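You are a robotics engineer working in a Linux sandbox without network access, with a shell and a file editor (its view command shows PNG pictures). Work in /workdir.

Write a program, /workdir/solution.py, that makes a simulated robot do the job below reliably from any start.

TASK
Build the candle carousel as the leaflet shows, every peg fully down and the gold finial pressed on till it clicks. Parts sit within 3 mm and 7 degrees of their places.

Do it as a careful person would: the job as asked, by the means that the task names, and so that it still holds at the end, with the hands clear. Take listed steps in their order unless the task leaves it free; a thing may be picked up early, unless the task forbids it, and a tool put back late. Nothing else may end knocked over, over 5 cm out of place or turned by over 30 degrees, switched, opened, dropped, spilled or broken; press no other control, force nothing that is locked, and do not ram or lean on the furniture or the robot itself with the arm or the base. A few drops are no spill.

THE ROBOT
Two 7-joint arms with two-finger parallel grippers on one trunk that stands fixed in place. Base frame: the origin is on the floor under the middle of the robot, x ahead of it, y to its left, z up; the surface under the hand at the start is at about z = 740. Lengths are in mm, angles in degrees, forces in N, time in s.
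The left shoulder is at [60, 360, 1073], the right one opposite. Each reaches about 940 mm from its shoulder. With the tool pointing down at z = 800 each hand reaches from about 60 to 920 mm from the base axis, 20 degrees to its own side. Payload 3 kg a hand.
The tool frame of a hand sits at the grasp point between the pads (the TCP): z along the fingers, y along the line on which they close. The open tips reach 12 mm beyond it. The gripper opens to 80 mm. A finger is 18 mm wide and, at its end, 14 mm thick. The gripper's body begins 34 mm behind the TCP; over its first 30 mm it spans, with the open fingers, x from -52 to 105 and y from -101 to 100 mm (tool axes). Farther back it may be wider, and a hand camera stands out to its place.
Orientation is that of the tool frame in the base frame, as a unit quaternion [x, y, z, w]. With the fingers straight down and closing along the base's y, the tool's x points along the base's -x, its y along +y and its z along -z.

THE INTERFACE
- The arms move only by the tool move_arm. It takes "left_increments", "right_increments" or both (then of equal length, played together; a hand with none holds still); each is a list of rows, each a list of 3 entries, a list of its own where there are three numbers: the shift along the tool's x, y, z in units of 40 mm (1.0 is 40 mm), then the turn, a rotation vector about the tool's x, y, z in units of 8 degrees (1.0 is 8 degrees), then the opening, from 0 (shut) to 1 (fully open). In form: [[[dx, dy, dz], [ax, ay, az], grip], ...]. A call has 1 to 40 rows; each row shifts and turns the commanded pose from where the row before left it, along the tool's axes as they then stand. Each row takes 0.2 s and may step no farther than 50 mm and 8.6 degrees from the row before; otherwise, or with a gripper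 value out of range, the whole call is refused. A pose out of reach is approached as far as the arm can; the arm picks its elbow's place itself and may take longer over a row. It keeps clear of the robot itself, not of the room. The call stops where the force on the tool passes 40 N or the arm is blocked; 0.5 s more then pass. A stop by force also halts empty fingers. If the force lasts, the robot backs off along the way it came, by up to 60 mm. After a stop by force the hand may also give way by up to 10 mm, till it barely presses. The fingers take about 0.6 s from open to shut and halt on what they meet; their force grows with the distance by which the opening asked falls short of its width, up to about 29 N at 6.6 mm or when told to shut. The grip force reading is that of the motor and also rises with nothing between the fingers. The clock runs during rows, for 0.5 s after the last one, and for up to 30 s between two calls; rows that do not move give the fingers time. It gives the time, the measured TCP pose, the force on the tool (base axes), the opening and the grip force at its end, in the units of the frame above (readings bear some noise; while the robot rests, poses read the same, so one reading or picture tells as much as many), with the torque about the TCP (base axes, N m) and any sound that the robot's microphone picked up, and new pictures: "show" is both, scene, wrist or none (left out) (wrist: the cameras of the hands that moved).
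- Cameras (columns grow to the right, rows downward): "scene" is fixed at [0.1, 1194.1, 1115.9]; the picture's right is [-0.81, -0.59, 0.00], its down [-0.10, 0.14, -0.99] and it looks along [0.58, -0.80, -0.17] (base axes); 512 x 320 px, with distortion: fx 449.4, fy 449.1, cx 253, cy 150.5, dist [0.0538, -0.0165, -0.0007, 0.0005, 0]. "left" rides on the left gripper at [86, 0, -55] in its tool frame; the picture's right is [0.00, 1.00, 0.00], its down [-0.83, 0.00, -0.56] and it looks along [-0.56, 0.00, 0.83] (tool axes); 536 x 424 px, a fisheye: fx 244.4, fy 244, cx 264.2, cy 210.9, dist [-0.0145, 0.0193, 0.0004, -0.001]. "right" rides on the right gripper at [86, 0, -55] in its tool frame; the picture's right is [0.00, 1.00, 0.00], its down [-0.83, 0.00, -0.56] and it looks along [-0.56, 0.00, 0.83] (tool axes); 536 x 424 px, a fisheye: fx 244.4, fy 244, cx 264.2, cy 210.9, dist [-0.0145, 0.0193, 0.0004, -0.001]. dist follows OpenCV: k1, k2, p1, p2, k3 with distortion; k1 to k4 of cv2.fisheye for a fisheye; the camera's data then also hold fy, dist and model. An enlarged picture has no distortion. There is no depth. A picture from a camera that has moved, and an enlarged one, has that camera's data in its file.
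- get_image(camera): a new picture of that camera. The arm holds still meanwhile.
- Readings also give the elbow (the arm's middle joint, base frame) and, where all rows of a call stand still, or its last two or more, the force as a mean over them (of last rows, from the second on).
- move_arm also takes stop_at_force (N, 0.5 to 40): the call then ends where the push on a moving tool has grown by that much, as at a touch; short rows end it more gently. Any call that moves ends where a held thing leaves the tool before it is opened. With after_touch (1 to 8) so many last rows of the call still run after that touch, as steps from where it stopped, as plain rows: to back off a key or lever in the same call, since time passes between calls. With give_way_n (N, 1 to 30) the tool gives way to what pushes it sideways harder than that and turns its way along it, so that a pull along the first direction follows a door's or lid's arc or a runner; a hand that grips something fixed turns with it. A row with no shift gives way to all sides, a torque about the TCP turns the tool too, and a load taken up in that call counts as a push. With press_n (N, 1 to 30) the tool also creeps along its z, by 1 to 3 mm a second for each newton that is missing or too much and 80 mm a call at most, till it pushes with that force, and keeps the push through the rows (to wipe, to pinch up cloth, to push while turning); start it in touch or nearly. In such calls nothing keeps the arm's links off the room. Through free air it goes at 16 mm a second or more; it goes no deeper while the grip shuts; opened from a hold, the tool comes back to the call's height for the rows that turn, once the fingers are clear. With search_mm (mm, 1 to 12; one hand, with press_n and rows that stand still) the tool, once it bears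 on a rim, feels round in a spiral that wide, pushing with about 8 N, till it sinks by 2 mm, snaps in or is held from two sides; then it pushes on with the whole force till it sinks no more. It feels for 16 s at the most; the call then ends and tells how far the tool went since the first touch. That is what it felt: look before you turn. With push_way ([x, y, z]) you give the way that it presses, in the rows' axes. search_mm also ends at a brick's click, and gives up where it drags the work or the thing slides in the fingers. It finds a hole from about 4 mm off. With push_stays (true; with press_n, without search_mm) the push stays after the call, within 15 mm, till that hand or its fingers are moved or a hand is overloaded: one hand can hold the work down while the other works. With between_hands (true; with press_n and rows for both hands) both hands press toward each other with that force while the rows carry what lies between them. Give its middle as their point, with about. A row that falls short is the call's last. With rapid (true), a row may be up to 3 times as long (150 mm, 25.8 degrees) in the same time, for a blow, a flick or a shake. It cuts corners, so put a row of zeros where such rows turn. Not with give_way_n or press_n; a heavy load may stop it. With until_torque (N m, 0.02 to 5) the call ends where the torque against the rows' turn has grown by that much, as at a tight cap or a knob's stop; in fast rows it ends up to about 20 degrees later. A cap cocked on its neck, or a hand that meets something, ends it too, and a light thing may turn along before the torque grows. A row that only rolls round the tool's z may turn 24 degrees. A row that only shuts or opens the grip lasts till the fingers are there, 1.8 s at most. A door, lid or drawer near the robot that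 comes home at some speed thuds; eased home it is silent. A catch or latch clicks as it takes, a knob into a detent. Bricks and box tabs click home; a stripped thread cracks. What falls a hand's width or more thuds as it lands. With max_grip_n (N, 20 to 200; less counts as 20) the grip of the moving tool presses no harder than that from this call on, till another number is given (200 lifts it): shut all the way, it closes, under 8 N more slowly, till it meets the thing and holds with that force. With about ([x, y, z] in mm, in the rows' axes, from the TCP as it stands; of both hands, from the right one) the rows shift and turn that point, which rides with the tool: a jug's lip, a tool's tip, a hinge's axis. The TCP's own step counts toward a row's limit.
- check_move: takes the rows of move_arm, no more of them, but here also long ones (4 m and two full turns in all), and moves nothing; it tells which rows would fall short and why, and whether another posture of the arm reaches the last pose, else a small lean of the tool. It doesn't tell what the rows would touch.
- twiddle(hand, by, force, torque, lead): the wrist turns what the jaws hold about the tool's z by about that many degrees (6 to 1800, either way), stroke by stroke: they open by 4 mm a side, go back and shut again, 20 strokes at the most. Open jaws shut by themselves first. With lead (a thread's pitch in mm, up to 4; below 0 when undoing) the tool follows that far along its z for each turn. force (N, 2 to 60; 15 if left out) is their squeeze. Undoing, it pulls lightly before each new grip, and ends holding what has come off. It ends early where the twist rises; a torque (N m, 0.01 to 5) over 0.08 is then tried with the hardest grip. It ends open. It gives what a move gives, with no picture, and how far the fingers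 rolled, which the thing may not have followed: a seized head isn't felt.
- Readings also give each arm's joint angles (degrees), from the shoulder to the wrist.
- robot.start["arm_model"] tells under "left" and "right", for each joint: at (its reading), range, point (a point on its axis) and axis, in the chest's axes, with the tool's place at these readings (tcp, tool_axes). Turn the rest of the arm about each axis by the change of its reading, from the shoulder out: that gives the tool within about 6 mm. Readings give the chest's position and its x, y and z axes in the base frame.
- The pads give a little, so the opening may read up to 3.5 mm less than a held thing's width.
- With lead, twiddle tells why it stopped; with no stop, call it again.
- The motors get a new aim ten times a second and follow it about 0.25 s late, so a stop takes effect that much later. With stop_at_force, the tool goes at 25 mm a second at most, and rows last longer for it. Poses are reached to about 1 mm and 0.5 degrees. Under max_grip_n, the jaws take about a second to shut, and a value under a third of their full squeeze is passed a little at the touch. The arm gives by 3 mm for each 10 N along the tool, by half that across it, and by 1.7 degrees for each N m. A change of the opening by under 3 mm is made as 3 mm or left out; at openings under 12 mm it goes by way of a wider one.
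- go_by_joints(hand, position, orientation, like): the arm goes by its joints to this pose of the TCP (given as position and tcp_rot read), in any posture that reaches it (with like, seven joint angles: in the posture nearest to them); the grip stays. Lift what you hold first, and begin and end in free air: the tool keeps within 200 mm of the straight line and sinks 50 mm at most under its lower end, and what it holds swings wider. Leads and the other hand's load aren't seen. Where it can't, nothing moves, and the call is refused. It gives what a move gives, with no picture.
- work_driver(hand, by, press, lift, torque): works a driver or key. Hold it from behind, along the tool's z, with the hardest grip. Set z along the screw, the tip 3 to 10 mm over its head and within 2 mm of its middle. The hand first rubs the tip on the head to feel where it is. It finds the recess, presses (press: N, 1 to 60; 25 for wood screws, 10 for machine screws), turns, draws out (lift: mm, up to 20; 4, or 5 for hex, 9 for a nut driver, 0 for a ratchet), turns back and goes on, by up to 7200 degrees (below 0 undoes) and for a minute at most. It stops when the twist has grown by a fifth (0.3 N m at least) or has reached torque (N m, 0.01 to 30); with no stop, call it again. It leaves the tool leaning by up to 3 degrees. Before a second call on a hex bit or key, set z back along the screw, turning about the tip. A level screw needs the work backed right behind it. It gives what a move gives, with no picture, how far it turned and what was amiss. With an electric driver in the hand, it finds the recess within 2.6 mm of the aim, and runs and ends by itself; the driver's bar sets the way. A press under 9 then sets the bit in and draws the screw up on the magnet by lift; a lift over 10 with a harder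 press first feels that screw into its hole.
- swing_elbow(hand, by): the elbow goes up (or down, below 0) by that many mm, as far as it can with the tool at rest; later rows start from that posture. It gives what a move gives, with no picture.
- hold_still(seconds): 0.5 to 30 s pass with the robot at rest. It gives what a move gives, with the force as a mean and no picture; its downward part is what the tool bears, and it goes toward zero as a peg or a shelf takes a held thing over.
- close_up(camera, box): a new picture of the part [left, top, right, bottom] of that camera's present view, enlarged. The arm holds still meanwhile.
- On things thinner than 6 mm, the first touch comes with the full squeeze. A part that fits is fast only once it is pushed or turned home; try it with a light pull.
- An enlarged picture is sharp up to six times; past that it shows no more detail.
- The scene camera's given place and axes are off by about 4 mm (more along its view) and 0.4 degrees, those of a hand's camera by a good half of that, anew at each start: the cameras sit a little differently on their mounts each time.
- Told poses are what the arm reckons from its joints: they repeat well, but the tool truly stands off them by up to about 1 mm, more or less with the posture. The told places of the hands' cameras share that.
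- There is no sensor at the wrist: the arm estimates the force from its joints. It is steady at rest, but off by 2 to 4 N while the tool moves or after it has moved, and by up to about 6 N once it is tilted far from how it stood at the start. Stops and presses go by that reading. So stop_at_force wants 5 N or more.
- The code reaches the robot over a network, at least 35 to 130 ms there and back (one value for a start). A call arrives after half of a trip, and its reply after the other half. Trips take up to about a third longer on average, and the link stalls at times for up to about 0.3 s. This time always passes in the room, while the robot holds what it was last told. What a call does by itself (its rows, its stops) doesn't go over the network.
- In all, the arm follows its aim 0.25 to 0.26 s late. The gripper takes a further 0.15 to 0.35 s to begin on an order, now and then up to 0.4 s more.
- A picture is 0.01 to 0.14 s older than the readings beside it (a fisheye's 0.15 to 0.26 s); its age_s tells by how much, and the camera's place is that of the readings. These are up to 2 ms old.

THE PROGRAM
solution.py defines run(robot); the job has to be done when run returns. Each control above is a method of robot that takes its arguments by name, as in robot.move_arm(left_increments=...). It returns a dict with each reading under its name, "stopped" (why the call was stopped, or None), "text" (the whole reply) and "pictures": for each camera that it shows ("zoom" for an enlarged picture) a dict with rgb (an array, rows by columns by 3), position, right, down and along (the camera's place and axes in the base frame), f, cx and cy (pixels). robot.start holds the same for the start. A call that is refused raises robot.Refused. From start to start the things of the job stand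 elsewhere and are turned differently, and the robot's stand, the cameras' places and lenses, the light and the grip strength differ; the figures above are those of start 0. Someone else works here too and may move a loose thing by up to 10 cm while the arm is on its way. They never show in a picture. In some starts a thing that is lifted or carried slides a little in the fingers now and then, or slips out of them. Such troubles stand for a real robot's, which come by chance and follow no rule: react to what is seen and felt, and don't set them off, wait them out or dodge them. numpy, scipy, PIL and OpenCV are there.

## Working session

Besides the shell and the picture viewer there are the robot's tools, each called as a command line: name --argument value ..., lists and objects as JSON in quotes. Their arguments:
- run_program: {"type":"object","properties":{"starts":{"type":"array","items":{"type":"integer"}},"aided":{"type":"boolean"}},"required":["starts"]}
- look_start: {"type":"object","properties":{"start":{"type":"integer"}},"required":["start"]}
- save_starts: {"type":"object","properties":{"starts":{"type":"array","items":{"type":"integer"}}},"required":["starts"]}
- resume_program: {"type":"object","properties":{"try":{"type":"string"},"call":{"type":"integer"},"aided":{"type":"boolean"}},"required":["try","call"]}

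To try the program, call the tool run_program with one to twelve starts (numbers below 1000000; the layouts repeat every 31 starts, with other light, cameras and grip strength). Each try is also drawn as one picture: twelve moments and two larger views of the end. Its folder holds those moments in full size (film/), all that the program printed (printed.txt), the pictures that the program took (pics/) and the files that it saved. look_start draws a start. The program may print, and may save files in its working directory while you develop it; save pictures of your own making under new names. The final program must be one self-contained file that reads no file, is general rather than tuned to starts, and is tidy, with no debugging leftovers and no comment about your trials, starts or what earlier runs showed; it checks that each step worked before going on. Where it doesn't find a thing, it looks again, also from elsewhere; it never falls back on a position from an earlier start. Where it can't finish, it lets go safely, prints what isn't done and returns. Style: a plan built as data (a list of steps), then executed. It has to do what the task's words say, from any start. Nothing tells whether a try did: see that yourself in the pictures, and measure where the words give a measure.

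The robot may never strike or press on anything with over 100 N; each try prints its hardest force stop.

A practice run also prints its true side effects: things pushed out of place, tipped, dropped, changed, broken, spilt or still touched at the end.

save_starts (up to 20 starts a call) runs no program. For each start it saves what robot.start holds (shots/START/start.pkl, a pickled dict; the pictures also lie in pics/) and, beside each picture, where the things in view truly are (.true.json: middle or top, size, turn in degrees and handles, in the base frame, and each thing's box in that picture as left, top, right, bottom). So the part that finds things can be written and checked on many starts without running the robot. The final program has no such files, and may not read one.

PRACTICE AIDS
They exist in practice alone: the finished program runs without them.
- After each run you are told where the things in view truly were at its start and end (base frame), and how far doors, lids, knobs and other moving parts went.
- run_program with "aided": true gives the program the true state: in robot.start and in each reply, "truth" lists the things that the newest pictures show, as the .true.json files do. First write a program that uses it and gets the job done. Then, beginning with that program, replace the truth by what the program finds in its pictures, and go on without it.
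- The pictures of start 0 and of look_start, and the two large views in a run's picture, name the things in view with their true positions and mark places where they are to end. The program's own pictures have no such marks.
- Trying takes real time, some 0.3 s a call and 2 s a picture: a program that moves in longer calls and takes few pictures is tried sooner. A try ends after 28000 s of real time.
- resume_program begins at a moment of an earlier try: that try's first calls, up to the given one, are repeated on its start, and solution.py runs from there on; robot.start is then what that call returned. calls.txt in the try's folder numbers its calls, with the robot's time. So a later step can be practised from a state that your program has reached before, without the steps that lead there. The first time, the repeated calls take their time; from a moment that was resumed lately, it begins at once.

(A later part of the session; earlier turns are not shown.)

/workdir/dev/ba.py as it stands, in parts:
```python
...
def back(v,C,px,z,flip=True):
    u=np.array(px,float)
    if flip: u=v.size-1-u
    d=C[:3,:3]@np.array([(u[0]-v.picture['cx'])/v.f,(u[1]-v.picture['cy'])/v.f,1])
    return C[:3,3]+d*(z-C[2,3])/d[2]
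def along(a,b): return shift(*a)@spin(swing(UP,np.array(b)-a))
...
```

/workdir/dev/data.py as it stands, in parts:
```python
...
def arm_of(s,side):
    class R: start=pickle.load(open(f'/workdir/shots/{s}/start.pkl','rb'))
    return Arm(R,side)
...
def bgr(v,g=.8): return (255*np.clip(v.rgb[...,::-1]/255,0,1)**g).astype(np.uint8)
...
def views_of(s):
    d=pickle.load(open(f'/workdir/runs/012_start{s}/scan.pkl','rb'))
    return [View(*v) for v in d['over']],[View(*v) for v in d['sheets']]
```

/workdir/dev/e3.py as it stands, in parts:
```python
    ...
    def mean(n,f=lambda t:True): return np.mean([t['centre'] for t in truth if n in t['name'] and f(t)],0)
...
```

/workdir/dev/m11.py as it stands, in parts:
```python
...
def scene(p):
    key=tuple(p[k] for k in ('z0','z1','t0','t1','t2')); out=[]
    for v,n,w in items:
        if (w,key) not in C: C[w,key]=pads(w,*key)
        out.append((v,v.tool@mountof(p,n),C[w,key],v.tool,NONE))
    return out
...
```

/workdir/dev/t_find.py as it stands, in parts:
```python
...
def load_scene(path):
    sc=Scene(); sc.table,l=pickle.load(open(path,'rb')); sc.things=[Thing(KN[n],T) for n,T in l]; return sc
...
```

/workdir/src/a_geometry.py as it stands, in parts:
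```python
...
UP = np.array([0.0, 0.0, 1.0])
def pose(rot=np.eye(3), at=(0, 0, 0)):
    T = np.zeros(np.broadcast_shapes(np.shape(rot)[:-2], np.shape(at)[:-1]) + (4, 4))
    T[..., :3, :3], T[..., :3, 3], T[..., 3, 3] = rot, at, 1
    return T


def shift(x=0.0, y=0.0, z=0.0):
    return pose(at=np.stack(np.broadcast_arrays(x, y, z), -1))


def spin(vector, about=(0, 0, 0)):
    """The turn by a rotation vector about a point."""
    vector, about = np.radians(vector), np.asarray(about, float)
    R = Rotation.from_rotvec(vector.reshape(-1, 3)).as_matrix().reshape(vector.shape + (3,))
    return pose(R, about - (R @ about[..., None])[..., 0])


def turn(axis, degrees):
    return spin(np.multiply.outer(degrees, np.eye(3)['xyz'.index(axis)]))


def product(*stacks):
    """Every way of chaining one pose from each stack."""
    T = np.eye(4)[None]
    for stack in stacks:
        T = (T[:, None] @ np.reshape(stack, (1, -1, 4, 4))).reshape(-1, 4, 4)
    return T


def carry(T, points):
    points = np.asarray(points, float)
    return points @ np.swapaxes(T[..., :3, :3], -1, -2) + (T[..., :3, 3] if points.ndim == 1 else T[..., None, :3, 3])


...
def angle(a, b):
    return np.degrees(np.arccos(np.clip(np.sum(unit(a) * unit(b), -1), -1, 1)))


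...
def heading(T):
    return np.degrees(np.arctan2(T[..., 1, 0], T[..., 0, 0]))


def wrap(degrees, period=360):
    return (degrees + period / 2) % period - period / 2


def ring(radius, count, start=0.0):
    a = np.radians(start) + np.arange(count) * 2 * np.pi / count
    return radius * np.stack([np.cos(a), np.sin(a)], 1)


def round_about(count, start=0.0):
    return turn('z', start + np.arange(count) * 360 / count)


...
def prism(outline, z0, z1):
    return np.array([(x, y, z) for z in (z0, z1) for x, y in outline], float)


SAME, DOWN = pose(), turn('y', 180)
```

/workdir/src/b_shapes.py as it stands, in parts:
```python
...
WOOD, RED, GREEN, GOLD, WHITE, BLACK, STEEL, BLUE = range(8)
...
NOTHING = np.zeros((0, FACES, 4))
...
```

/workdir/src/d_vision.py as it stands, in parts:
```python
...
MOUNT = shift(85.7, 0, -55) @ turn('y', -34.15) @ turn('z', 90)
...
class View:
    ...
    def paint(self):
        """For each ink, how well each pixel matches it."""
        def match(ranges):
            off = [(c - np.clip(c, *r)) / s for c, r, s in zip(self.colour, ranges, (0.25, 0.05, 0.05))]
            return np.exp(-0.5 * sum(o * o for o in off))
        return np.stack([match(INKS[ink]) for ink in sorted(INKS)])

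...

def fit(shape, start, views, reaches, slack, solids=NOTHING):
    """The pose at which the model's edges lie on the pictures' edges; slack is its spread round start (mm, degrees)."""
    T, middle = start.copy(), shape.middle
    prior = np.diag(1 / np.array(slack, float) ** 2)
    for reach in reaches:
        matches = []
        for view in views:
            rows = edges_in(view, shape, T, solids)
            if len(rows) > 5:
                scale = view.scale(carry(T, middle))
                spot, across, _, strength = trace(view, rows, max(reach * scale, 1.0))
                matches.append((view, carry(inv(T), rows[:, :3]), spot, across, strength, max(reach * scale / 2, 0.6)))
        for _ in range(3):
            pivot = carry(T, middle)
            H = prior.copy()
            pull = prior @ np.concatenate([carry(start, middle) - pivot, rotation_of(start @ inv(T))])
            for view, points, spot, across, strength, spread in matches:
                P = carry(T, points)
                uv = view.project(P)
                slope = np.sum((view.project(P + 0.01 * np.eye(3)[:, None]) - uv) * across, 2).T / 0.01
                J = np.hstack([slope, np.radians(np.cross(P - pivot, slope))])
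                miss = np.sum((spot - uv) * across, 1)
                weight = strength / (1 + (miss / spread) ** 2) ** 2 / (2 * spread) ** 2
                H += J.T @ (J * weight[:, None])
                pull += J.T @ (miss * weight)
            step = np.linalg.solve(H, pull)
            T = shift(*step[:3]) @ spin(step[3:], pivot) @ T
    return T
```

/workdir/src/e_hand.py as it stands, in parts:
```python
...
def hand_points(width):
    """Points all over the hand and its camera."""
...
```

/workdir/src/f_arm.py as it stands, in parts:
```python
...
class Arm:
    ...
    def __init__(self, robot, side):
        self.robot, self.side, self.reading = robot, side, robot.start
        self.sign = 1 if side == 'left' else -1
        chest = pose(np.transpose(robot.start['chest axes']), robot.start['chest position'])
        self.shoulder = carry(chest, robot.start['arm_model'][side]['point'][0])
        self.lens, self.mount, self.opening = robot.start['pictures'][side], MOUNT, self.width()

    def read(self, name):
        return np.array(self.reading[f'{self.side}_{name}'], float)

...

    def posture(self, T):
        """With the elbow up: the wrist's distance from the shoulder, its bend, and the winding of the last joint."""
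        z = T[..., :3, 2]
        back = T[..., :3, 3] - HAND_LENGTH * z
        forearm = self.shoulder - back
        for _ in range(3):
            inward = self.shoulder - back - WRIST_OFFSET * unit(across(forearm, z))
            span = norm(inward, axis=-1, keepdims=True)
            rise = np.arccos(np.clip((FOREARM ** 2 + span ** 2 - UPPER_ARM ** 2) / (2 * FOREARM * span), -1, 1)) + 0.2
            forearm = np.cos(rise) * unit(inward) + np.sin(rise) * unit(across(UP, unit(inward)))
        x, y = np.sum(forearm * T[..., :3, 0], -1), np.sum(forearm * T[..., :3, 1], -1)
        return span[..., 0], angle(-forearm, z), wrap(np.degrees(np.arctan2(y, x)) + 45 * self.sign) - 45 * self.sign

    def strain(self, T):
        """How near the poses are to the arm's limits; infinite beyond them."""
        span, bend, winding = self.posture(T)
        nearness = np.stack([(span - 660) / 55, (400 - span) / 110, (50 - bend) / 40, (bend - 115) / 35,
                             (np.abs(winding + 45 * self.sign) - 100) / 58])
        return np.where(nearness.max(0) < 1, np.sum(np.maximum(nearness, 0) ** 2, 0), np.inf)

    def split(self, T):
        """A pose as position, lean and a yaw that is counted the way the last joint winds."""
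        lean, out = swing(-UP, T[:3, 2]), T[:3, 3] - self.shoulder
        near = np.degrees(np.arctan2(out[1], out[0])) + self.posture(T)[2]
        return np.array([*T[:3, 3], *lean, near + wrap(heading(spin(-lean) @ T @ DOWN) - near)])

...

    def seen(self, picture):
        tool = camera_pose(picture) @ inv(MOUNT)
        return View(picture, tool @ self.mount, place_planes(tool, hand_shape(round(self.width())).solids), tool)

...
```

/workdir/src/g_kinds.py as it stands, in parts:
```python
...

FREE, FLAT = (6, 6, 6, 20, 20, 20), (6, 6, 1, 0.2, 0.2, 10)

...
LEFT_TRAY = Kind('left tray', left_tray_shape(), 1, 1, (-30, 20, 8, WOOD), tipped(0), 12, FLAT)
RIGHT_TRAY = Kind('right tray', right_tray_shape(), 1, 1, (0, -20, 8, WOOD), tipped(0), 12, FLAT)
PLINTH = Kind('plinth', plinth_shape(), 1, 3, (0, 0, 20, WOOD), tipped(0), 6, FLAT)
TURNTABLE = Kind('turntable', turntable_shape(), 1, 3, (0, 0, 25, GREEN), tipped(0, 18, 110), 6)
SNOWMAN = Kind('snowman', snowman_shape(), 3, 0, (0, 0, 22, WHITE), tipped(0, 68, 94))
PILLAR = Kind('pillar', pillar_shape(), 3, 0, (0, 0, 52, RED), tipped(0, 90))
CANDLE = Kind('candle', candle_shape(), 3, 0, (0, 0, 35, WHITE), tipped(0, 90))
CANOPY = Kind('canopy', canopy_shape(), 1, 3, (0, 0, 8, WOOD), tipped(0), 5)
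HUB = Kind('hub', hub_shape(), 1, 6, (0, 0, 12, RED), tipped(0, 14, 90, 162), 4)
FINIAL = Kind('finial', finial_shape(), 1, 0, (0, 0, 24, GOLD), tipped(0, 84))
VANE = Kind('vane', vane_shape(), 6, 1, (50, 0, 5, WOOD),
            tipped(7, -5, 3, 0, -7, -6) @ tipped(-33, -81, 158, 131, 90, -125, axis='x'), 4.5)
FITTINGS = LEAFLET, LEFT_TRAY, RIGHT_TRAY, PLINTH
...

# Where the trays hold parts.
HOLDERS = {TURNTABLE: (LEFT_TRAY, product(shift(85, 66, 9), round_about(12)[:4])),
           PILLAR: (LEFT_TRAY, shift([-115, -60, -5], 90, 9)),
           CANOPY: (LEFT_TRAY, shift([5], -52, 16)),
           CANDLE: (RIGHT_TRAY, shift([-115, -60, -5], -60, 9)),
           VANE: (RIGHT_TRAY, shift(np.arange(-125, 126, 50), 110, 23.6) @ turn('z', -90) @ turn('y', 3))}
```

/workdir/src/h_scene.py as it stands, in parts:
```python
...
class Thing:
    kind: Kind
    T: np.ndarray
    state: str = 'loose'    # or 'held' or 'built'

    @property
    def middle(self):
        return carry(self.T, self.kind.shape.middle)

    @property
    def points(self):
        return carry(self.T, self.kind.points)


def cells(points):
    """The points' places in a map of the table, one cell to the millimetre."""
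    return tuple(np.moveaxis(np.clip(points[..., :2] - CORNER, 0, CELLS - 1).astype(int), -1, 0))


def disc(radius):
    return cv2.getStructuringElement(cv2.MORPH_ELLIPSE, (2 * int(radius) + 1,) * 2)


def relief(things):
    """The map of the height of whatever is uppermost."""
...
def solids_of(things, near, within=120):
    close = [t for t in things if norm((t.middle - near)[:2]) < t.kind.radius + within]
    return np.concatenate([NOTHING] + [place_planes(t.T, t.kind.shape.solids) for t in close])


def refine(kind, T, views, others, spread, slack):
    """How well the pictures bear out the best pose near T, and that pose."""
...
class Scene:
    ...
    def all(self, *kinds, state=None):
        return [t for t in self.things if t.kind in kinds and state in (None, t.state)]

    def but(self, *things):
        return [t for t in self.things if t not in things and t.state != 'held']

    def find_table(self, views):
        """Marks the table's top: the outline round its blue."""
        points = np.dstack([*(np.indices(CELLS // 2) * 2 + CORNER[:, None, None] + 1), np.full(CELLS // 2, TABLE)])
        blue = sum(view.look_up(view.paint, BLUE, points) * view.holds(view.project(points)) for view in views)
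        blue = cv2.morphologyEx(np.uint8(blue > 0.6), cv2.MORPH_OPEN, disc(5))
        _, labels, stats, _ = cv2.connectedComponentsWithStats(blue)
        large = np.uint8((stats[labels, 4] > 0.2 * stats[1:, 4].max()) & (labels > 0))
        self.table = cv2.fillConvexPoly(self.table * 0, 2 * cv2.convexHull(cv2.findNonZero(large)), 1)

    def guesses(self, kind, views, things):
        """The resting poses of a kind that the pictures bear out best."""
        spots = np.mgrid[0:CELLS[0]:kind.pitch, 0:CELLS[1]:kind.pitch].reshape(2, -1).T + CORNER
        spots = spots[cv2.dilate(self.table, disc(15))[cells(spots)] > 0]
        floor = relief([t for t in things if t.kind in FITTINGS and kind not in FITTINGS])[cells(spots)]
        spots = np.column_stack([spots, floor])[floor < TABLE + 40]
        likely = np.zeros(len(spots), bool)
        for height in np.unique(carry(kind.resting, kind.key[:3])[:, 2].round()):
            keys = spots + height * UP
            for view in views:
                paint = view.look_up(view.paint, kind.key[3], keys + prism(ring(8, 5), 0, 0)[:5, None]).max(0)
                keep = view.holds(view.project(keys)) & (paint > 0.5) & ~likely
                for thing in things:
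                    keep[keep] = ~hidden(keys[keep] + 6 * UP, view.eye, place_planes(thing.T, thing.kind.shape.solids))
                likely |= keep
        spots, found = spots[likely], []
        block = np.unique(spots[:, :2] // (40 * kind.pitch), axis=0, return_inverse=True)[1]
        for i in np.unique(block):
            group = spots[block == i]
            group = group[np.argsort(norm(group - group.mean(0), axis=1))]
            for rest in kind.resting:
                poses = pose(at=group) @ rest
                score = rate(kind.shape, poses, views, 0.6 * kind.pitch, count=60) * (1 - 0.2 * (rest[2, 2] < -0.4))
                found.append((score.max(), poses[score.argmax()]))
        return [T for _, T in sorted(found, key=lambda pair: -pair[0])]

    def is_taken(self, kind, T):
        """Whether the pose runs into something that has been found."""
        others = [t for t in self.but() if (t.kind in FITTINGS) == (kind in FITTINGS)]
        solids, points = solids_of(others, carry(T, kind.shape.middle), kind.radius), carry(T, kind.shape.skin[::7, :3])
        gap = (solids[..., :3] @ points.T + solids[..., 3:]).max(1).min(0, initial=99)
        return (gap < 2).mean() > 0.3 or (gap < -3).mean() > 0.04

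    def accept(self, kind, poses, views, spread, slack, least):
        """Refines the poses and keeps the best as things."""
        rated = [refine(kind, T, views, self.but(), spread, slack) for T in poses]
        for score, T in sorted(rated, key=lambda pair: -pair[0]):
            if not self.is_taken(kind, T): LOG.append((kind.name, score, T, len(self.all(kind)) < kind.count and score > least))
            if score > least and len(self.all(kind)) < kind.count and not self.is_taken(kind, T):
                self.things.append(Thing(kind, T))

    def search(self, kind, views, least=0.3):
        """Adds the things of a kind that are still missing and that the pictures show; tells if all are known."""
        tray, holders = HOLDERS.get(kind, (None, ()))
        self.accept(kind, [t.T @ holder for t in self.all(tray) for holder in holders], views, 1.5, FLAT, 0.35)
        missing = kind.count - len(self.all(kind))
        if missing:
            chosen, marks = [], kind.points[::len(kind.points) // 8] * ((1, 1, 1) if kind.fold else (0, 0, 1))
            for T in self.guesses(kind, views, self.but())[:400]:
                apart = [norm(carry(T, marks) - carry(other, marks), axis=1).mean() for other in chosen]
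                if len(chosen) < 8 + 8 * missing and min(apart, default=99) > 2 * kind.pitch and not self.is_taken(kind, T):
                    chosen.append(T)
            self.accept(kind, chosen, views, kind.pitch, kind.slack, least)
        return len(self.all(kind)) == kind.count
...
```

```bash
cd /workdir; cat > dev/m1.py <<'E'
exec(open('dev/t_find.py').read().split("if __name__")[0])
for s in (2,10,18,29,27):
    over,V=views_of(s); sc=load_scene(f'/tmp/scene{s}.pkl'); line=f'{s} '
    for k,VV in ((LEFT_TRAY,V[:2]),(RIGHT_TRAY,V[3:5])):
        t=sc.all(k)[0]
        for v in VV:
            T=fit(k.shape,t.T,[v],(2,1.5,1,.6),(5,5,.01,.01,.01,1),solids_of(sc.but(t),t.middle,300)); line+=f' {(T-t.T)[:2,3]} {heading(T)-heading(t.T):.2f}'
    print(line)
    T=sc.all(LEFT_TRAY)[0].T
    print('   ',[(round(float(x),2),(inv(T@h)@P)[:3,3].round(1).tolist()) for h in HOLDERS[PILLAR][1] for x,P in [refine(PILLAR,T@h,V[:2],sc.all(*FITTINGS),1.5,FLAT)]])
    T=sc.all(RIGHT_TRAY)[0].T
    print('   ',[round(float(x),2) for h in HOLDERS[VANE][1] for x,P in [refine(VANE,T@h,V[3:5],sc.all(*FITTINGS),1.5,FLAT)]])
    if s==29:
        P=shift(566,496,751)@turn('z',0)@turn('y',94)@shift(z=-30)
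        for y in (0,180): print(refine(SNOWMAN,spin((0,0,y),(566,496,751))@P,V[:2],sc.all(*FITTINGS),3,FREE)[0])
        print(sc.table[cells(np.array([(x,496.) for x in range(530,600,8)]))])
        cv2.imwrite('view/c.png',np.hstack([np.uint8(255*np.dstack([v.paint[WOOD],v.paint[WHITE],v.paint[RED]]))[200:600,:200] for v in V[:2]]+[bgr(v)[200:600,:200] for v in V[:2]]))
E
python3 dev/m1.py
```

```text
2  [-0.23  0.01] 0.00 [ 0.08 -0.94] 0.48 [-0.06 -0.55] -0.13 [-0.03  0.38] 0.06
    [(0.44, [-0.8, 0.4, -0.8]), (0.26, [0.2, 0.3, 0.2]), (0.5, [0.5, -0.3, 1.4])]
    [0.6, 0.63, 0.14, 0.11, 0.74, 0.62]
10  [1.04 0.05] -0.10 [-0.42 -0.11] 0.05 [-0.09 -0.06] -0.02 [0.34 0.09] 0.04
    [(0.4, [-0.2, 0.4, -0.3]), (0.27, [-0.4, 0.4, 0.1]), (0.39, [-0.3, 1.0, -1.0])]
    [0.67, 0.65, 0.17, 0.12, 0.66, 0.62]
18  [0.31 0.32] 0.16 [-0.15 -0.15] 0.01 [ 0.03 -0.  ] 0.02 [ 0.28 -0.01] -0.07
    [(0.35, [-0.2, -0.4, 0.7]), (0.23, [-0.4, -0.0, 0.4]), (0.46, [-0.2, 0.3, -0.0])]
    [0.13, 0.57, 0.6, 0.68, 0.66, 0.18]
29  [-1.08  0.28] -0.13 [ 0.05 -1.16] -0.29 [-0.05 -0.11] 0.01 [0.15 0.08] 0.01
    [(0.39, [0.6, 1.3, -1.1]), (0.39, [0.9, 0.9, 0.7]), (0.64, [0.3, 0.0, 1.9])]
    [0.68, 0.67, 0.66, 0.66, 0.67, 0.54]
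0.15437198448175335
0.5483774146539132
[0 0 0 0 0 0 0 0 0]
27  [0.21 0.23] 0.01 [-0.26 -1.25] 0.03 [-0.97  0.12] -0.17 [-0.01  0.02] -0.00
    [(0.51, [-2.0, 1.5, -3.1]), (0.47, [-1.2, 1.3, -2.6]), (0.5, [-0.1, 0.4, 0.9])]
    [0.1, 0.09, 0.12, 0.62, 0.58, 0.48]
```

View /workdir/view/c.png

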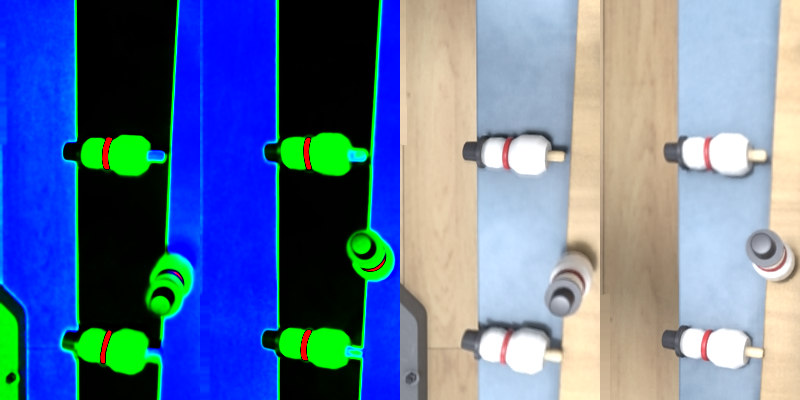

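```bash
cd /workdir
python3 - <<'E'
s=open('src/h_scene.py').read()
s=s.replace("""        blue = cv2.morphologyEx(np.uint8(blue > 0.6), cv2.MORPH_OPEN, disc(5))
""","""        blue = cv2.morphologyEx(cv2.morphologyEx(np.uint8(blue > 0.6), cv2.MORPH_OPEN, disc(4)), cv2.MORPH_CLOSE, disc(20))
""")
s=s.replace("spots[cv2.dilate(self.table, disc(15))[cells(spots)] > 0]","spots[cv2.dilate(self.table, disc(8))[cells(spots)] > 0]")
s=s.replace('''        """Whether the pose runs into something that has been found."""''','''        """Whether the pose is off the table or runs into something that has been found."""''')
s=s.replace("return (gap < 2).mean() > 0.3 or (gap < -3).mean() > 0.04","return (gap < 2).mean() > 0.3 or (gap < -3).mean() > 0.04 or self.table[cells(points)].mean() < 0.45")
s=s.replace("""        tray, holders = HOLDERS.get(kind, (None, ()))
        self.accept(kind, [t.T @ holder for t in self.all(tray) for holder in holders], views, 1.5, FLAT, 0.35)
""","""        tray, holders, enough = HOLDERS.get(kind, (None, (), 0))
        self.accept(kind, [t.T @ holder for t in self.all(tray) for holder in holders], views, 1.5, FLAT, enough)
""")
s=s.replace("""    state: str = 'loose'    # or 'held' or 'built'
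""","""    state: str = 'loose'    # or 'held' or 'built'
    base: 'Thing' = None    # what it has been set into
""")
s=s.replace('''    def find_table(self''','''    def move(self, thing, T):
        """Gives a thing a new pose; what is built on it goes along."""
        for other in self.things:
            if other.base is thing:
                self.move(other, T @ inv(thing.T) @ other.T)
        thing.T = T

    def find_table(self''')
open('src/h_scene.py','w').write(s)

s=open('src/g_kinds.py').read()
s=s.replace("(6, 6, 1, 0.2, 0.2, 10)","(6, 6, 0.3, 0.2, 0.2, 10)")
a=s.index("# Where the trays hold parts.")
s=s[:a]+'''# Where the trays hold parts, and how well a picture must bear out that one is there.
HOLDERS = {TURNTABLE: (LEFT_TRAY, product(shift(85, 66, 9), round_about(12)[:4]), 0.4),
           PILLAR: (LEFT_TRAY, shift([-115, -60, -5], 90, 9), 0.15),
           CANOPY: (LEFT_TRAY, shift([5], -52, 16), 0.4),
           CANDLE: (RIGHT_TRAY, shift([-115, -60, -5], -60, 9), 0.2),
           VANE: (RIGHT_TRAY, shift(np.arange(-125, 126, 50), 110, 23.6) @ turn('z', -90) @ turn('y', 3), 0.38)}
'''
open('src/g_kinds.py','w').write(s)

s=open('src/d_vision.py').read()
s=s.replace('''def fit(shape, start, views, reaches, slack, solids=NOTHING):
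    """The pose at which the model's edges lie on the pictures' edges; slack is its spread round start (mm, degrees)."""
    T, middle = start.copy(), shape.middle
''','''def fit(shape, T, views, reaches, slack, solids=NOTHING, expected=None, middle=None):
    """The pose near T at which the model's edges lie on the pictures' edges.

    slack (mm, degrees) is how far it is likely to be from the expected pose, turning about its middle.
    """
    start, middle = T if expected is None else expected, shape.middle if middle is None else middle
''')
open('src/d_vision.py','w').write(s)

s=open('src/f_arm.py').read()
s=s.replace('''    def posture(self, T):
        """With the elbow up: the wrist's distance from the shoulder, its bend, and the winding of the last joint."""
''','''    def wrist(self, T):
        """With the elbow up: the place of the wrist, and the way from there along the forearm."""
''')
s=s.replace('''        x, y = np.sum(forearm * T[..., :3, 0], -1), np.sum(forearm * T[..., :3, 1], -1)
        return span[..., 0], angle(-forearm, z), wrap(np.degrees(np.arctan2(y, x)) + 45 * self.sign) - 45 * self.sign
''','''        return self.shoulder - inward, forearm

    def posture(self, T):
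        """The wrist's distance from the shoulder, its bend, and the winding of the last joint."""
        wrist, forearm = self.wrist(T)
        x, y = np.sum(forearm * T[..., :3, 0], -1), np.sum(forearm * T[..., :3, 1], -1)
        winding = wrap(np.degrees(np.arctan2(y, x)) + 45 * self.sign) - 45 * self.sign
        return norm(wrist - self.shoulder, axis=-1), angle(-forearm, T[..., :3, 2]), winding
''')
s=s.replace('''self.lens, self.mount, self.opening = robot.start['pictures'][side], MOUNT, self.width()
''','''self.lens, self.mount, self.opening = robot.start['pictures'][side], MOUNT, self.width()
        self.load, self.grip = None, SAME    # the thing in the fingers, and the tool's pose in that thing's axes
''')
s=s.replace('''    def seen(self, picture):''','''    def points(self):
        """Points all over the hand and what it holds, in the tool's axes."""
        load = [carry(inv(self.grip), self.load.kind.points[::4])] if self.load else []
        return np.vstack([hand_points(round(self.width())), *load])

    def seen(self, picture):''')
open('src/f_arm.py','w').write(s)
E
cat > src/i_grips.py <<'E'


# ---------------------------------------------------------------- ways to hold the parts

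GRIP = np.dtype([('tool', float, (4, 4)), ('width', int), ('opening', int), ('cost', float)])
FLIPS = round_about(2)


def family(frames, width, opening, pitches, cost=0.0, back=(0, 3, 6), along='z'):
    """Grips that close along a frame's y and come from its z, pitched; the contact runs along its z or its x.

    Each is also drawn back from that line by some millimetres, for parts that lie close to a surface.
    """
    grips = []
    for pitch in pitches:
        for step in back if along == 'x' or abs(pitch) >= 30 else back[:1]:
            offset = shift(z=step) if along == 'x' else shift(x=step * np.sign(pitch))
            tools = product(frames, offset @ turn('y', pitch) @ DOWN @ shift(z=-2), FLIPS if along == 'x' else SAME)
            grips += [(tool, width, opening, cost + (step / 7) ** 2) for tool in tools]
    return np.array(grips, GRIP)


def on_axis(height, fold=0):
    """Frames on a turned part's axis, one for each heading that differs."""
    return turn('z', np.arange(0, 360 / fold if fold else 1, 15)) @ shift(z=height)


ANY, STEEP = np.arange(-75, 76, 15), np.arange(-45, 46, 15)
BLADE = shift(86, 0, 4.7) @ turn('x', 30) @ turn('x', np.array([-90, 90])) @ shift(z=9)
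GRIPS = {kind: np.concatenate(families) for kind, families in {
    PLINTH: [family(turn('z', 60) @ shift(74) @ on_axis(31, 1), 21, 32, STEEP, back=(0,))],
    TURNTABLE: [family(on_axis(122, 3), 6, 18, STEEP, 0.3, (0,)), family(on_axis(70, 3), 12, 24, ANY, 0, (0,))],
    SNOWMAN: [family(on_axis(42), 19, 29, ANY), family(on_axis(26), 23, 31, ANY, 0.3)],
    PILLAR: [family(on_axis(85), 17, 26, ANY), family(on_axis(52), 17, 26, ANY, 0.2)],
    CANDLE: [family(on_axis(43), 13, 22, ANY), family(on_axis(30), 13, 22, ANY, 0.3)],
    CANOPY: [family(shift(44, 0, 6), 25, 35, STEEP, 0, (0, 3), 'x')],
    HUB: [family(on_axis(15, 6), 56, 67, ANY, 0, (0,)), family(on_axis(9, 6) @ DOWN, 56, 67, STEEP, 1, (0,))],
    FINIAL: [family(on_axis(25), 20, 29, ANY)],
    VANE: [family(shift(22, 0, 5), 9, 19, STEEP, along='x'),
           family(shift(22, 0, 5) @ turn('x', np.array([90, -90, 180])), 10, 20, STEEP, 0.5, along='x'),
           family(shift(0, 0, -5) @ turn('x', 180), 5, 18, STEEP, 0.5, (0,), 'x'),
           family(BLADE, 2, 20, STEEP, 0, (0, 3), 'x')]}.items()}


def likenesses(kind):
    """The turns after which a part looks the same."""
    return round_about(kind.fold or 24)


def levelled(kind, T):
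    """The same pose; a round part's is turned about its axis so that its y is level."""
    return T if kind.fold else T @ turn('z', np.degrees(np.arctan2(T[2, 1], T[2, 0])))
E
cat > src/j_plan.py <<'E'


# ---------------------------------------------------------------- choosing a grasp

class Room:
    """The space that the things leave for a hand that comes from above."""

    def __init__(self, things):
        maps = [relief(things)]
        for growth in (1, 2, 3, 4, 5):
            maps.append(cv2.dilate(maps[-1], disc(growth)))
        self.maps = np.stack(maps[1:])

    def rise(self, poses, points):
        """How far the poses must rise for the points to pass well over everything."""
        P = carry(poses, points)
        return (self.maps[-1][cells(P)] - P[..., 2]).max()

    def crowding(self, poses, points):
        """A cost for how near the hand's points come to things; infinite where they would touch."""
        P, body = carry(poses.astype(np.float32), points), points[:, 2] < -33
        (i, j), cost = cells(P), np.zeros(len(poses))
        for level, price in ((2, 0.3), (1, 1.0), (0, np.inf)):
            margin = np.where(body, 4 + 3 * level, 0.7 + 0.8 * level)
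            cost[(self.maps[level + 2 * body, i, j] + margin > P[..., 2]).any(1)] = price
        return cost

    def cost(self, arm, poses, grips, around=None):
        """The cost of each pose (one row for each grip); around also holds the part that is gripped."""
        tilt = angle(poses[..., :3, 2], -UP)
        cost = arm.strain(poses) + np.where(tilt < 80, 0.6 * (tilt / 60) ** 2, np.inf)
        wrist, forearm = arm.wrist(poses)
        for centre in (wrist, wrist + 120 * forearm):
            rim = centre[..., None, :] + np.vstack([prism(ring(65, 12), -45, -45)[:12], prism(ring(30, 6), -75, -75)[:6]])
            cost[(self.maps[-1][cells(rim)] > rim[..., 2]).any(-1)] = np.inf
        for width, opening in np.unique(grips[['width', 'opening']]).tolist():
            closed = hand_points(width)
            for room, points in ((self, closed[closed[:, 2] > -33]), (around or self, hand_points(opening))):
                todo = np.isfinite(cost) & ((grips['width'] == width) & (grips['opening'] == opening))[:, None]
                cost[todo] += room.crowding(poses[todo], points)
        return cost


@dataclass(eq=False)
class Step:
    """One line of the leaflet: parts of a kind go into their seats in a base."""
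    kind: Kind
    base: Kind
    seats: np.ndarray     # the parts' poses in the base's axes
    depth: float          # how far a part goes in
    gap: float = 20       # the height over the hole from which the camera sees both
    guide: Kind = None    # what gives the parts their heading, if not the base


@dataclass(eq=False)
class Option:
    cost: float
    arm: Arm
    tool: np.ndarray
    grip: np.void


class Planner:
    """Weighs the ways to take the parts of a step and to set them in, for the scene as it stands."""

    def __init__(self, scene, arms, step):
        self.scene, self.arms, self.step, self.room = scene, arms, step, Room(scene.but())

    def settings(self, arm, grips):
        """For each grip, the least cost of setting its part into a free seat, and the part's pose there."""
        seats = product(free_seats(self.scene, self.step), likenesses(self.step.kind))
        tools = seats[None] @ grips['tool'][:, None]
        low_camera = np.maximum(30 - tools[..., 2, :3] @ MOUNT[:3, 3], 0) / 60
        cost = self.room.cost(arm, tools, grips) + low_camera
        return cost.min(1), seats[cost.argmin(1)]

    def takings(self, arm, thing, grips):
        """For each grip, the least cost of taking the thing with it, and the tool's pose then."""
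        tools = product(levelled(thing.kind, thing.T), likenesses(thing.kind))[None] @ grips['tool'][:, None]
        askew = np.array([0, -9, 9, -18, 18] if thing.kind is VANE else [0])
        tools = (tools[:, :, None] @ spin(np.outer(askew, (1, 0, 0)), (0, 0, 2))).reshape(len(grips), -1, 4, 4)
        cost = Room(self.scene.but(thing)).cost(arm, tools, grips, self.room) + grips['cost'][:, None]
        cost = cost + np.resize((askew / 16) ** 2, cost.shape[1])
        return cost.min(1), tools[np.arange(len(grips)), cost.argmin(1)]

    def options(self, things):
        """The ways to take one of the things and then set it in, cheapest first."""
        grips = GRIPS[self.step.kind]
        takings = [(thing, arm, *self.takings(arm, thing, grips)) for thing in things for arm in self.arms]
        settings = {arm: self.settings(arm, grips)[0] for arm in self.arms}
        ways = [(cost[i] + settings[arm][i], thing, arm, tools[i], grips[i])
                for thing, arm, cost, tools in takings for i in np.flatnonzero(np.isfinite(cost + settings[arm]))]
        return sorted(ways, key=lambda way: way[0])


def seats_of(scene, step):
    """The seats of a step in the base frame, upright."""
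    base, guide = scene.all(step.base)[0], scene.all(step.guide or step.base)[0]
    return pose(at=(base.T @ step.seats)[:, :3, 3]) @ turn('z', heading(guide.T) + heading(step.seats))


def free_seats(scene, step):
    built = scene.all(step.kind, state='built')
    return np.array([T for T in seats_of(scene, step) if all(norm((T - t.T)[:3, 3]) > 9 for t in built)])


def in_ring(radius, count, start, z):
    return round_about(count, start) @ shift(radius, 0, z)


PLAN = [Step(TURNTABLE, PLINTH, in_ring(0, 1, 0, 8), 12, 45),
        Step(SNOWMAN, TURNTABLE, in_ring(30, 3, 60, 15), 10),
        Step(PILLAR, PLINTH, in_ring(68, 3, 0, 8), 12),
        Step(CANDLE, PLINTH, in_ring(74, 3, 60, 20), 13),
        Step(CANOPY, TURNTABLE, in_ring(0, 1, 0, 92), 48, 15, PLINTH),
        Step(HUB, TURNTABLE, in_ring(0, 1, 30, 128), 12, 45, PLINTH),
        Step(FINIAL, HUB, in_ring(0, 1, 0, 24), 9),
        Step(VANE, HUB, in_ring(19, 6, 0, 24), 12)]
E
cat > dev/t_plan.py <<'E'
exec(open('dev/t_find.py').read().split("if __name__")[0])
for s in map(int,sys.argv[1:]):
    sc=load_scene(f'/tmp/scene{s}.pkl'); arms=[arm_of(s,k) for k in ('left','right')]
    pl=sc.all(PLINTH)[0]; 
    p=pl.T[:2,3]; mid=np.mean([t.T[1,3] for t in sc.all(LEFT_TRAY,RIGHT_TRAY)]); y=np.clip(0,mid-50,mid+50); pl.T[:2,3]=min(p[0],60+np.sqrt(745**2-(360+abs(y))**2)),y
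    line=f'{s} {pl.T[:2,3].round()}:'; t0=time.time()
    for step in PLAN:
        line+=f' | {step.kind.name[:4]}'
        while things:=sc.all(step.kind,state='loose'):
            P=Planner(sc,arms,step); ways=P.options(things)
            if ways:
                c,t,arm,tool,g=ways[0]; seat=P.settings(arm,np.array([g]))[1][0]
                line+=f' {c:.1f}{arm.side[0]}{angle(tool[:3,2],-UP):.0f}/{angle((seat@g["tool"])[:3,2],-UP):.0f}'
            else:
                t=things[0]; seat=free_seats(sc,step)[0]; line+=f' NONE{t.middle.round()}t{angle(t.T[:3,2],UP):.0f}'+''.join(f'({P.takings(a,t,GRIPS[step.kind])[0].min():.1f})' for a in arms)
            t.T=seat; t.state='built'
    print(line,f'{time.time()-t0:.0f}s',flush=True)
E
rm /tmp/fit*.pkl; export OMP_NUM_THREADS=1; (python3 dev/t_find.py view/a.png 0 1 2 4 6 10; python3 dev/t_plan.py 0 1 2 4 6 10) > /tmp/a.txt 2>&1 &  (python3 dev/t_find.py view/b.png 11 18 21 23 27 29; python3 dev/t_plan.py 11 18 21 23 27 29) > /tmp/b.txt 2>&1; wait; cat /tmp/a.txt /tmp/b.txt | sed 's/turn [0-9].* vane [0-9]/vane /'
```

```text
0: vane 7 63 63 57 46 61|36  rolls [(-19, -14)]
1: vane 7 66 65 61 53 68|32  rolls [(-31, -8)]
2: vane 4 63 61 59 65 55|25  !snowman[704.0, 402.0, 762.0] t76 e=7,6 !snowman[628.0, 327.0, 778.0] t0 e=6,2 rolls [(-84, 5), (-24, -6)]
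4: vane 0 67 66 65 54 58|25  rolls [(-23, -9)]
6: vane 6 65 56 62 61 48|40  !vane[521.0, -402.0, 750.0] t31 e=6,1 rolls [(-27, -12), (-73, -1), (-33, -13)]
10: vane 7 66 65 63 64 60|39  rolls [(-28, -14), (-80, 5)]
0 [689.  39.]: | vane .4r18/15 1.7r18/15 1.8r18/15 2.4r18/15 2.6r17/0 NONE[ 857. -148.  764.]t3(inf)(3.1) 10s
1 [683.   0.]: | vane .1r19/15 1.3r19/15 1.6r19/15 1.7r19/15 3.6r21/15 NONE[ 581. -224.  745.]t31(inf)(inf) 9s
2 [641. 107.]: | vane .4l33/30 1.6r33/30 1.9r18/15 NONE[845. -83. 763.]t3(inf)(inf) NONE[ 647. -247.  758.]t84(inf)(2.9) NONE[719. -37. 747.]t24(inf)(inf) 11s
4 [706.  11.]: | vane .2r19/15 1.5r19/15 1.8r19/15 4.1r21/15 NONE[ 711. -166.  765.]t4(inf)(inf) NONE[ 587. -159.  756.]t25(inf)(inf) 11s
6 [691.   0.]: | vane .3r18/15 3.0r34/30 NONE[ 694. -183.  765.]t4(inf)(1.9) NONE[ 522. -408.  747.]t30(inf)(inf) NONE[ 565. -118.  750.]t73(inf)(inf) NONE[ 477. -205.  748.]t35(inf)(inf) 12s
10 [631.   0.]: | vane .4r33/30 1.4r33/30 1.5r18/15 2.0l3/0 NONE[ 616. -186.  753.]t31(inf)(inf) NONE[ 517. -456.  749.]t80(inf)(inf) 12s
11: vane 9 68 65 60 71 57|31  !vane[582.0, -277.0, 754.0] t80 e=6,2 rolls [(-10, -7), (-82, 1)]
18: vane 9 66 60 57 60 56|52  !vane[588.0, -228.0, 750.0] t31 e=11,8 rolls [(-39, -1), (-81, 5)]
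21: vane 1 64 63 59 55 47|30  rolls [(-77, 0), (-32, -13), (-33, -16)]
23: vane 5 62 59 51 63 51|39  !vane[555.0, -255.0, 751.0] t125 e=8,68 rolls [(-27, -13), (-57, -1)]
27: vane 2 58 48 68 52 35|28  !snowman[488.0, 488.0, 770.0] t0 e=7,0 !vane[532.0, -132.0, 750.0] t31 e=6,0 rolls [(-28, -3), (-82, 4), (-31, -4)]
29: vane 7 66 65 65 65 52|0  rolls []
11 [712.   0.]: | vane .1r19/15 1.4r19/15 1.8r19/15 2.8r19/15 NONE[ 609. -448.  748.]t12(inf)(inf) NONE[ 577. -273.  759.]t82(inf)(2.4) 11s
18 [689.   0.]: | vane .1r19/15 1.3r19/15 1.4r34/30 1.5r19/15 NONE[ 584. -227.  741.]t39(inf)(inf) NONE[ 860. -445.  748.]t81(inf)(inf) 10s
21 [712.   0.]: | vane .4r33/30 3.2r20/15 4.7r19/0 NONE[ 921. -253.  764.]t3(inf)(inf) NONE[ 637. -296.  749.]t77(inf)(inf) NONE[ 773. -459.  751.]t36(inf)(inf) 9s
23 [712.   0.]: | vane .2r18/15 1.4r18/15 1.4r33/30 3.3r20/15 4.1r16/0 NONE[ 561. -255.  751.]t57(inf)(3.6) 10s
27 [690.   0.]: | vane .3r18/15 1.6r18/15 1.7r18/15 NONE[ 590. -389.  750.]t28(inf)(inf) NONE[ 611. -236.  757.]t82(3.2)(3.2) NONE[ 533. -132.  747.]t31(inf)(inf) 12s
29 [646. 100.]: | vane .2r18/15 1.3r18/15 1.5r18/15 1.8l18/15 3.3r18/15 NONE[ 871. -103.  763.]t3(inf)(inf) 11s
```

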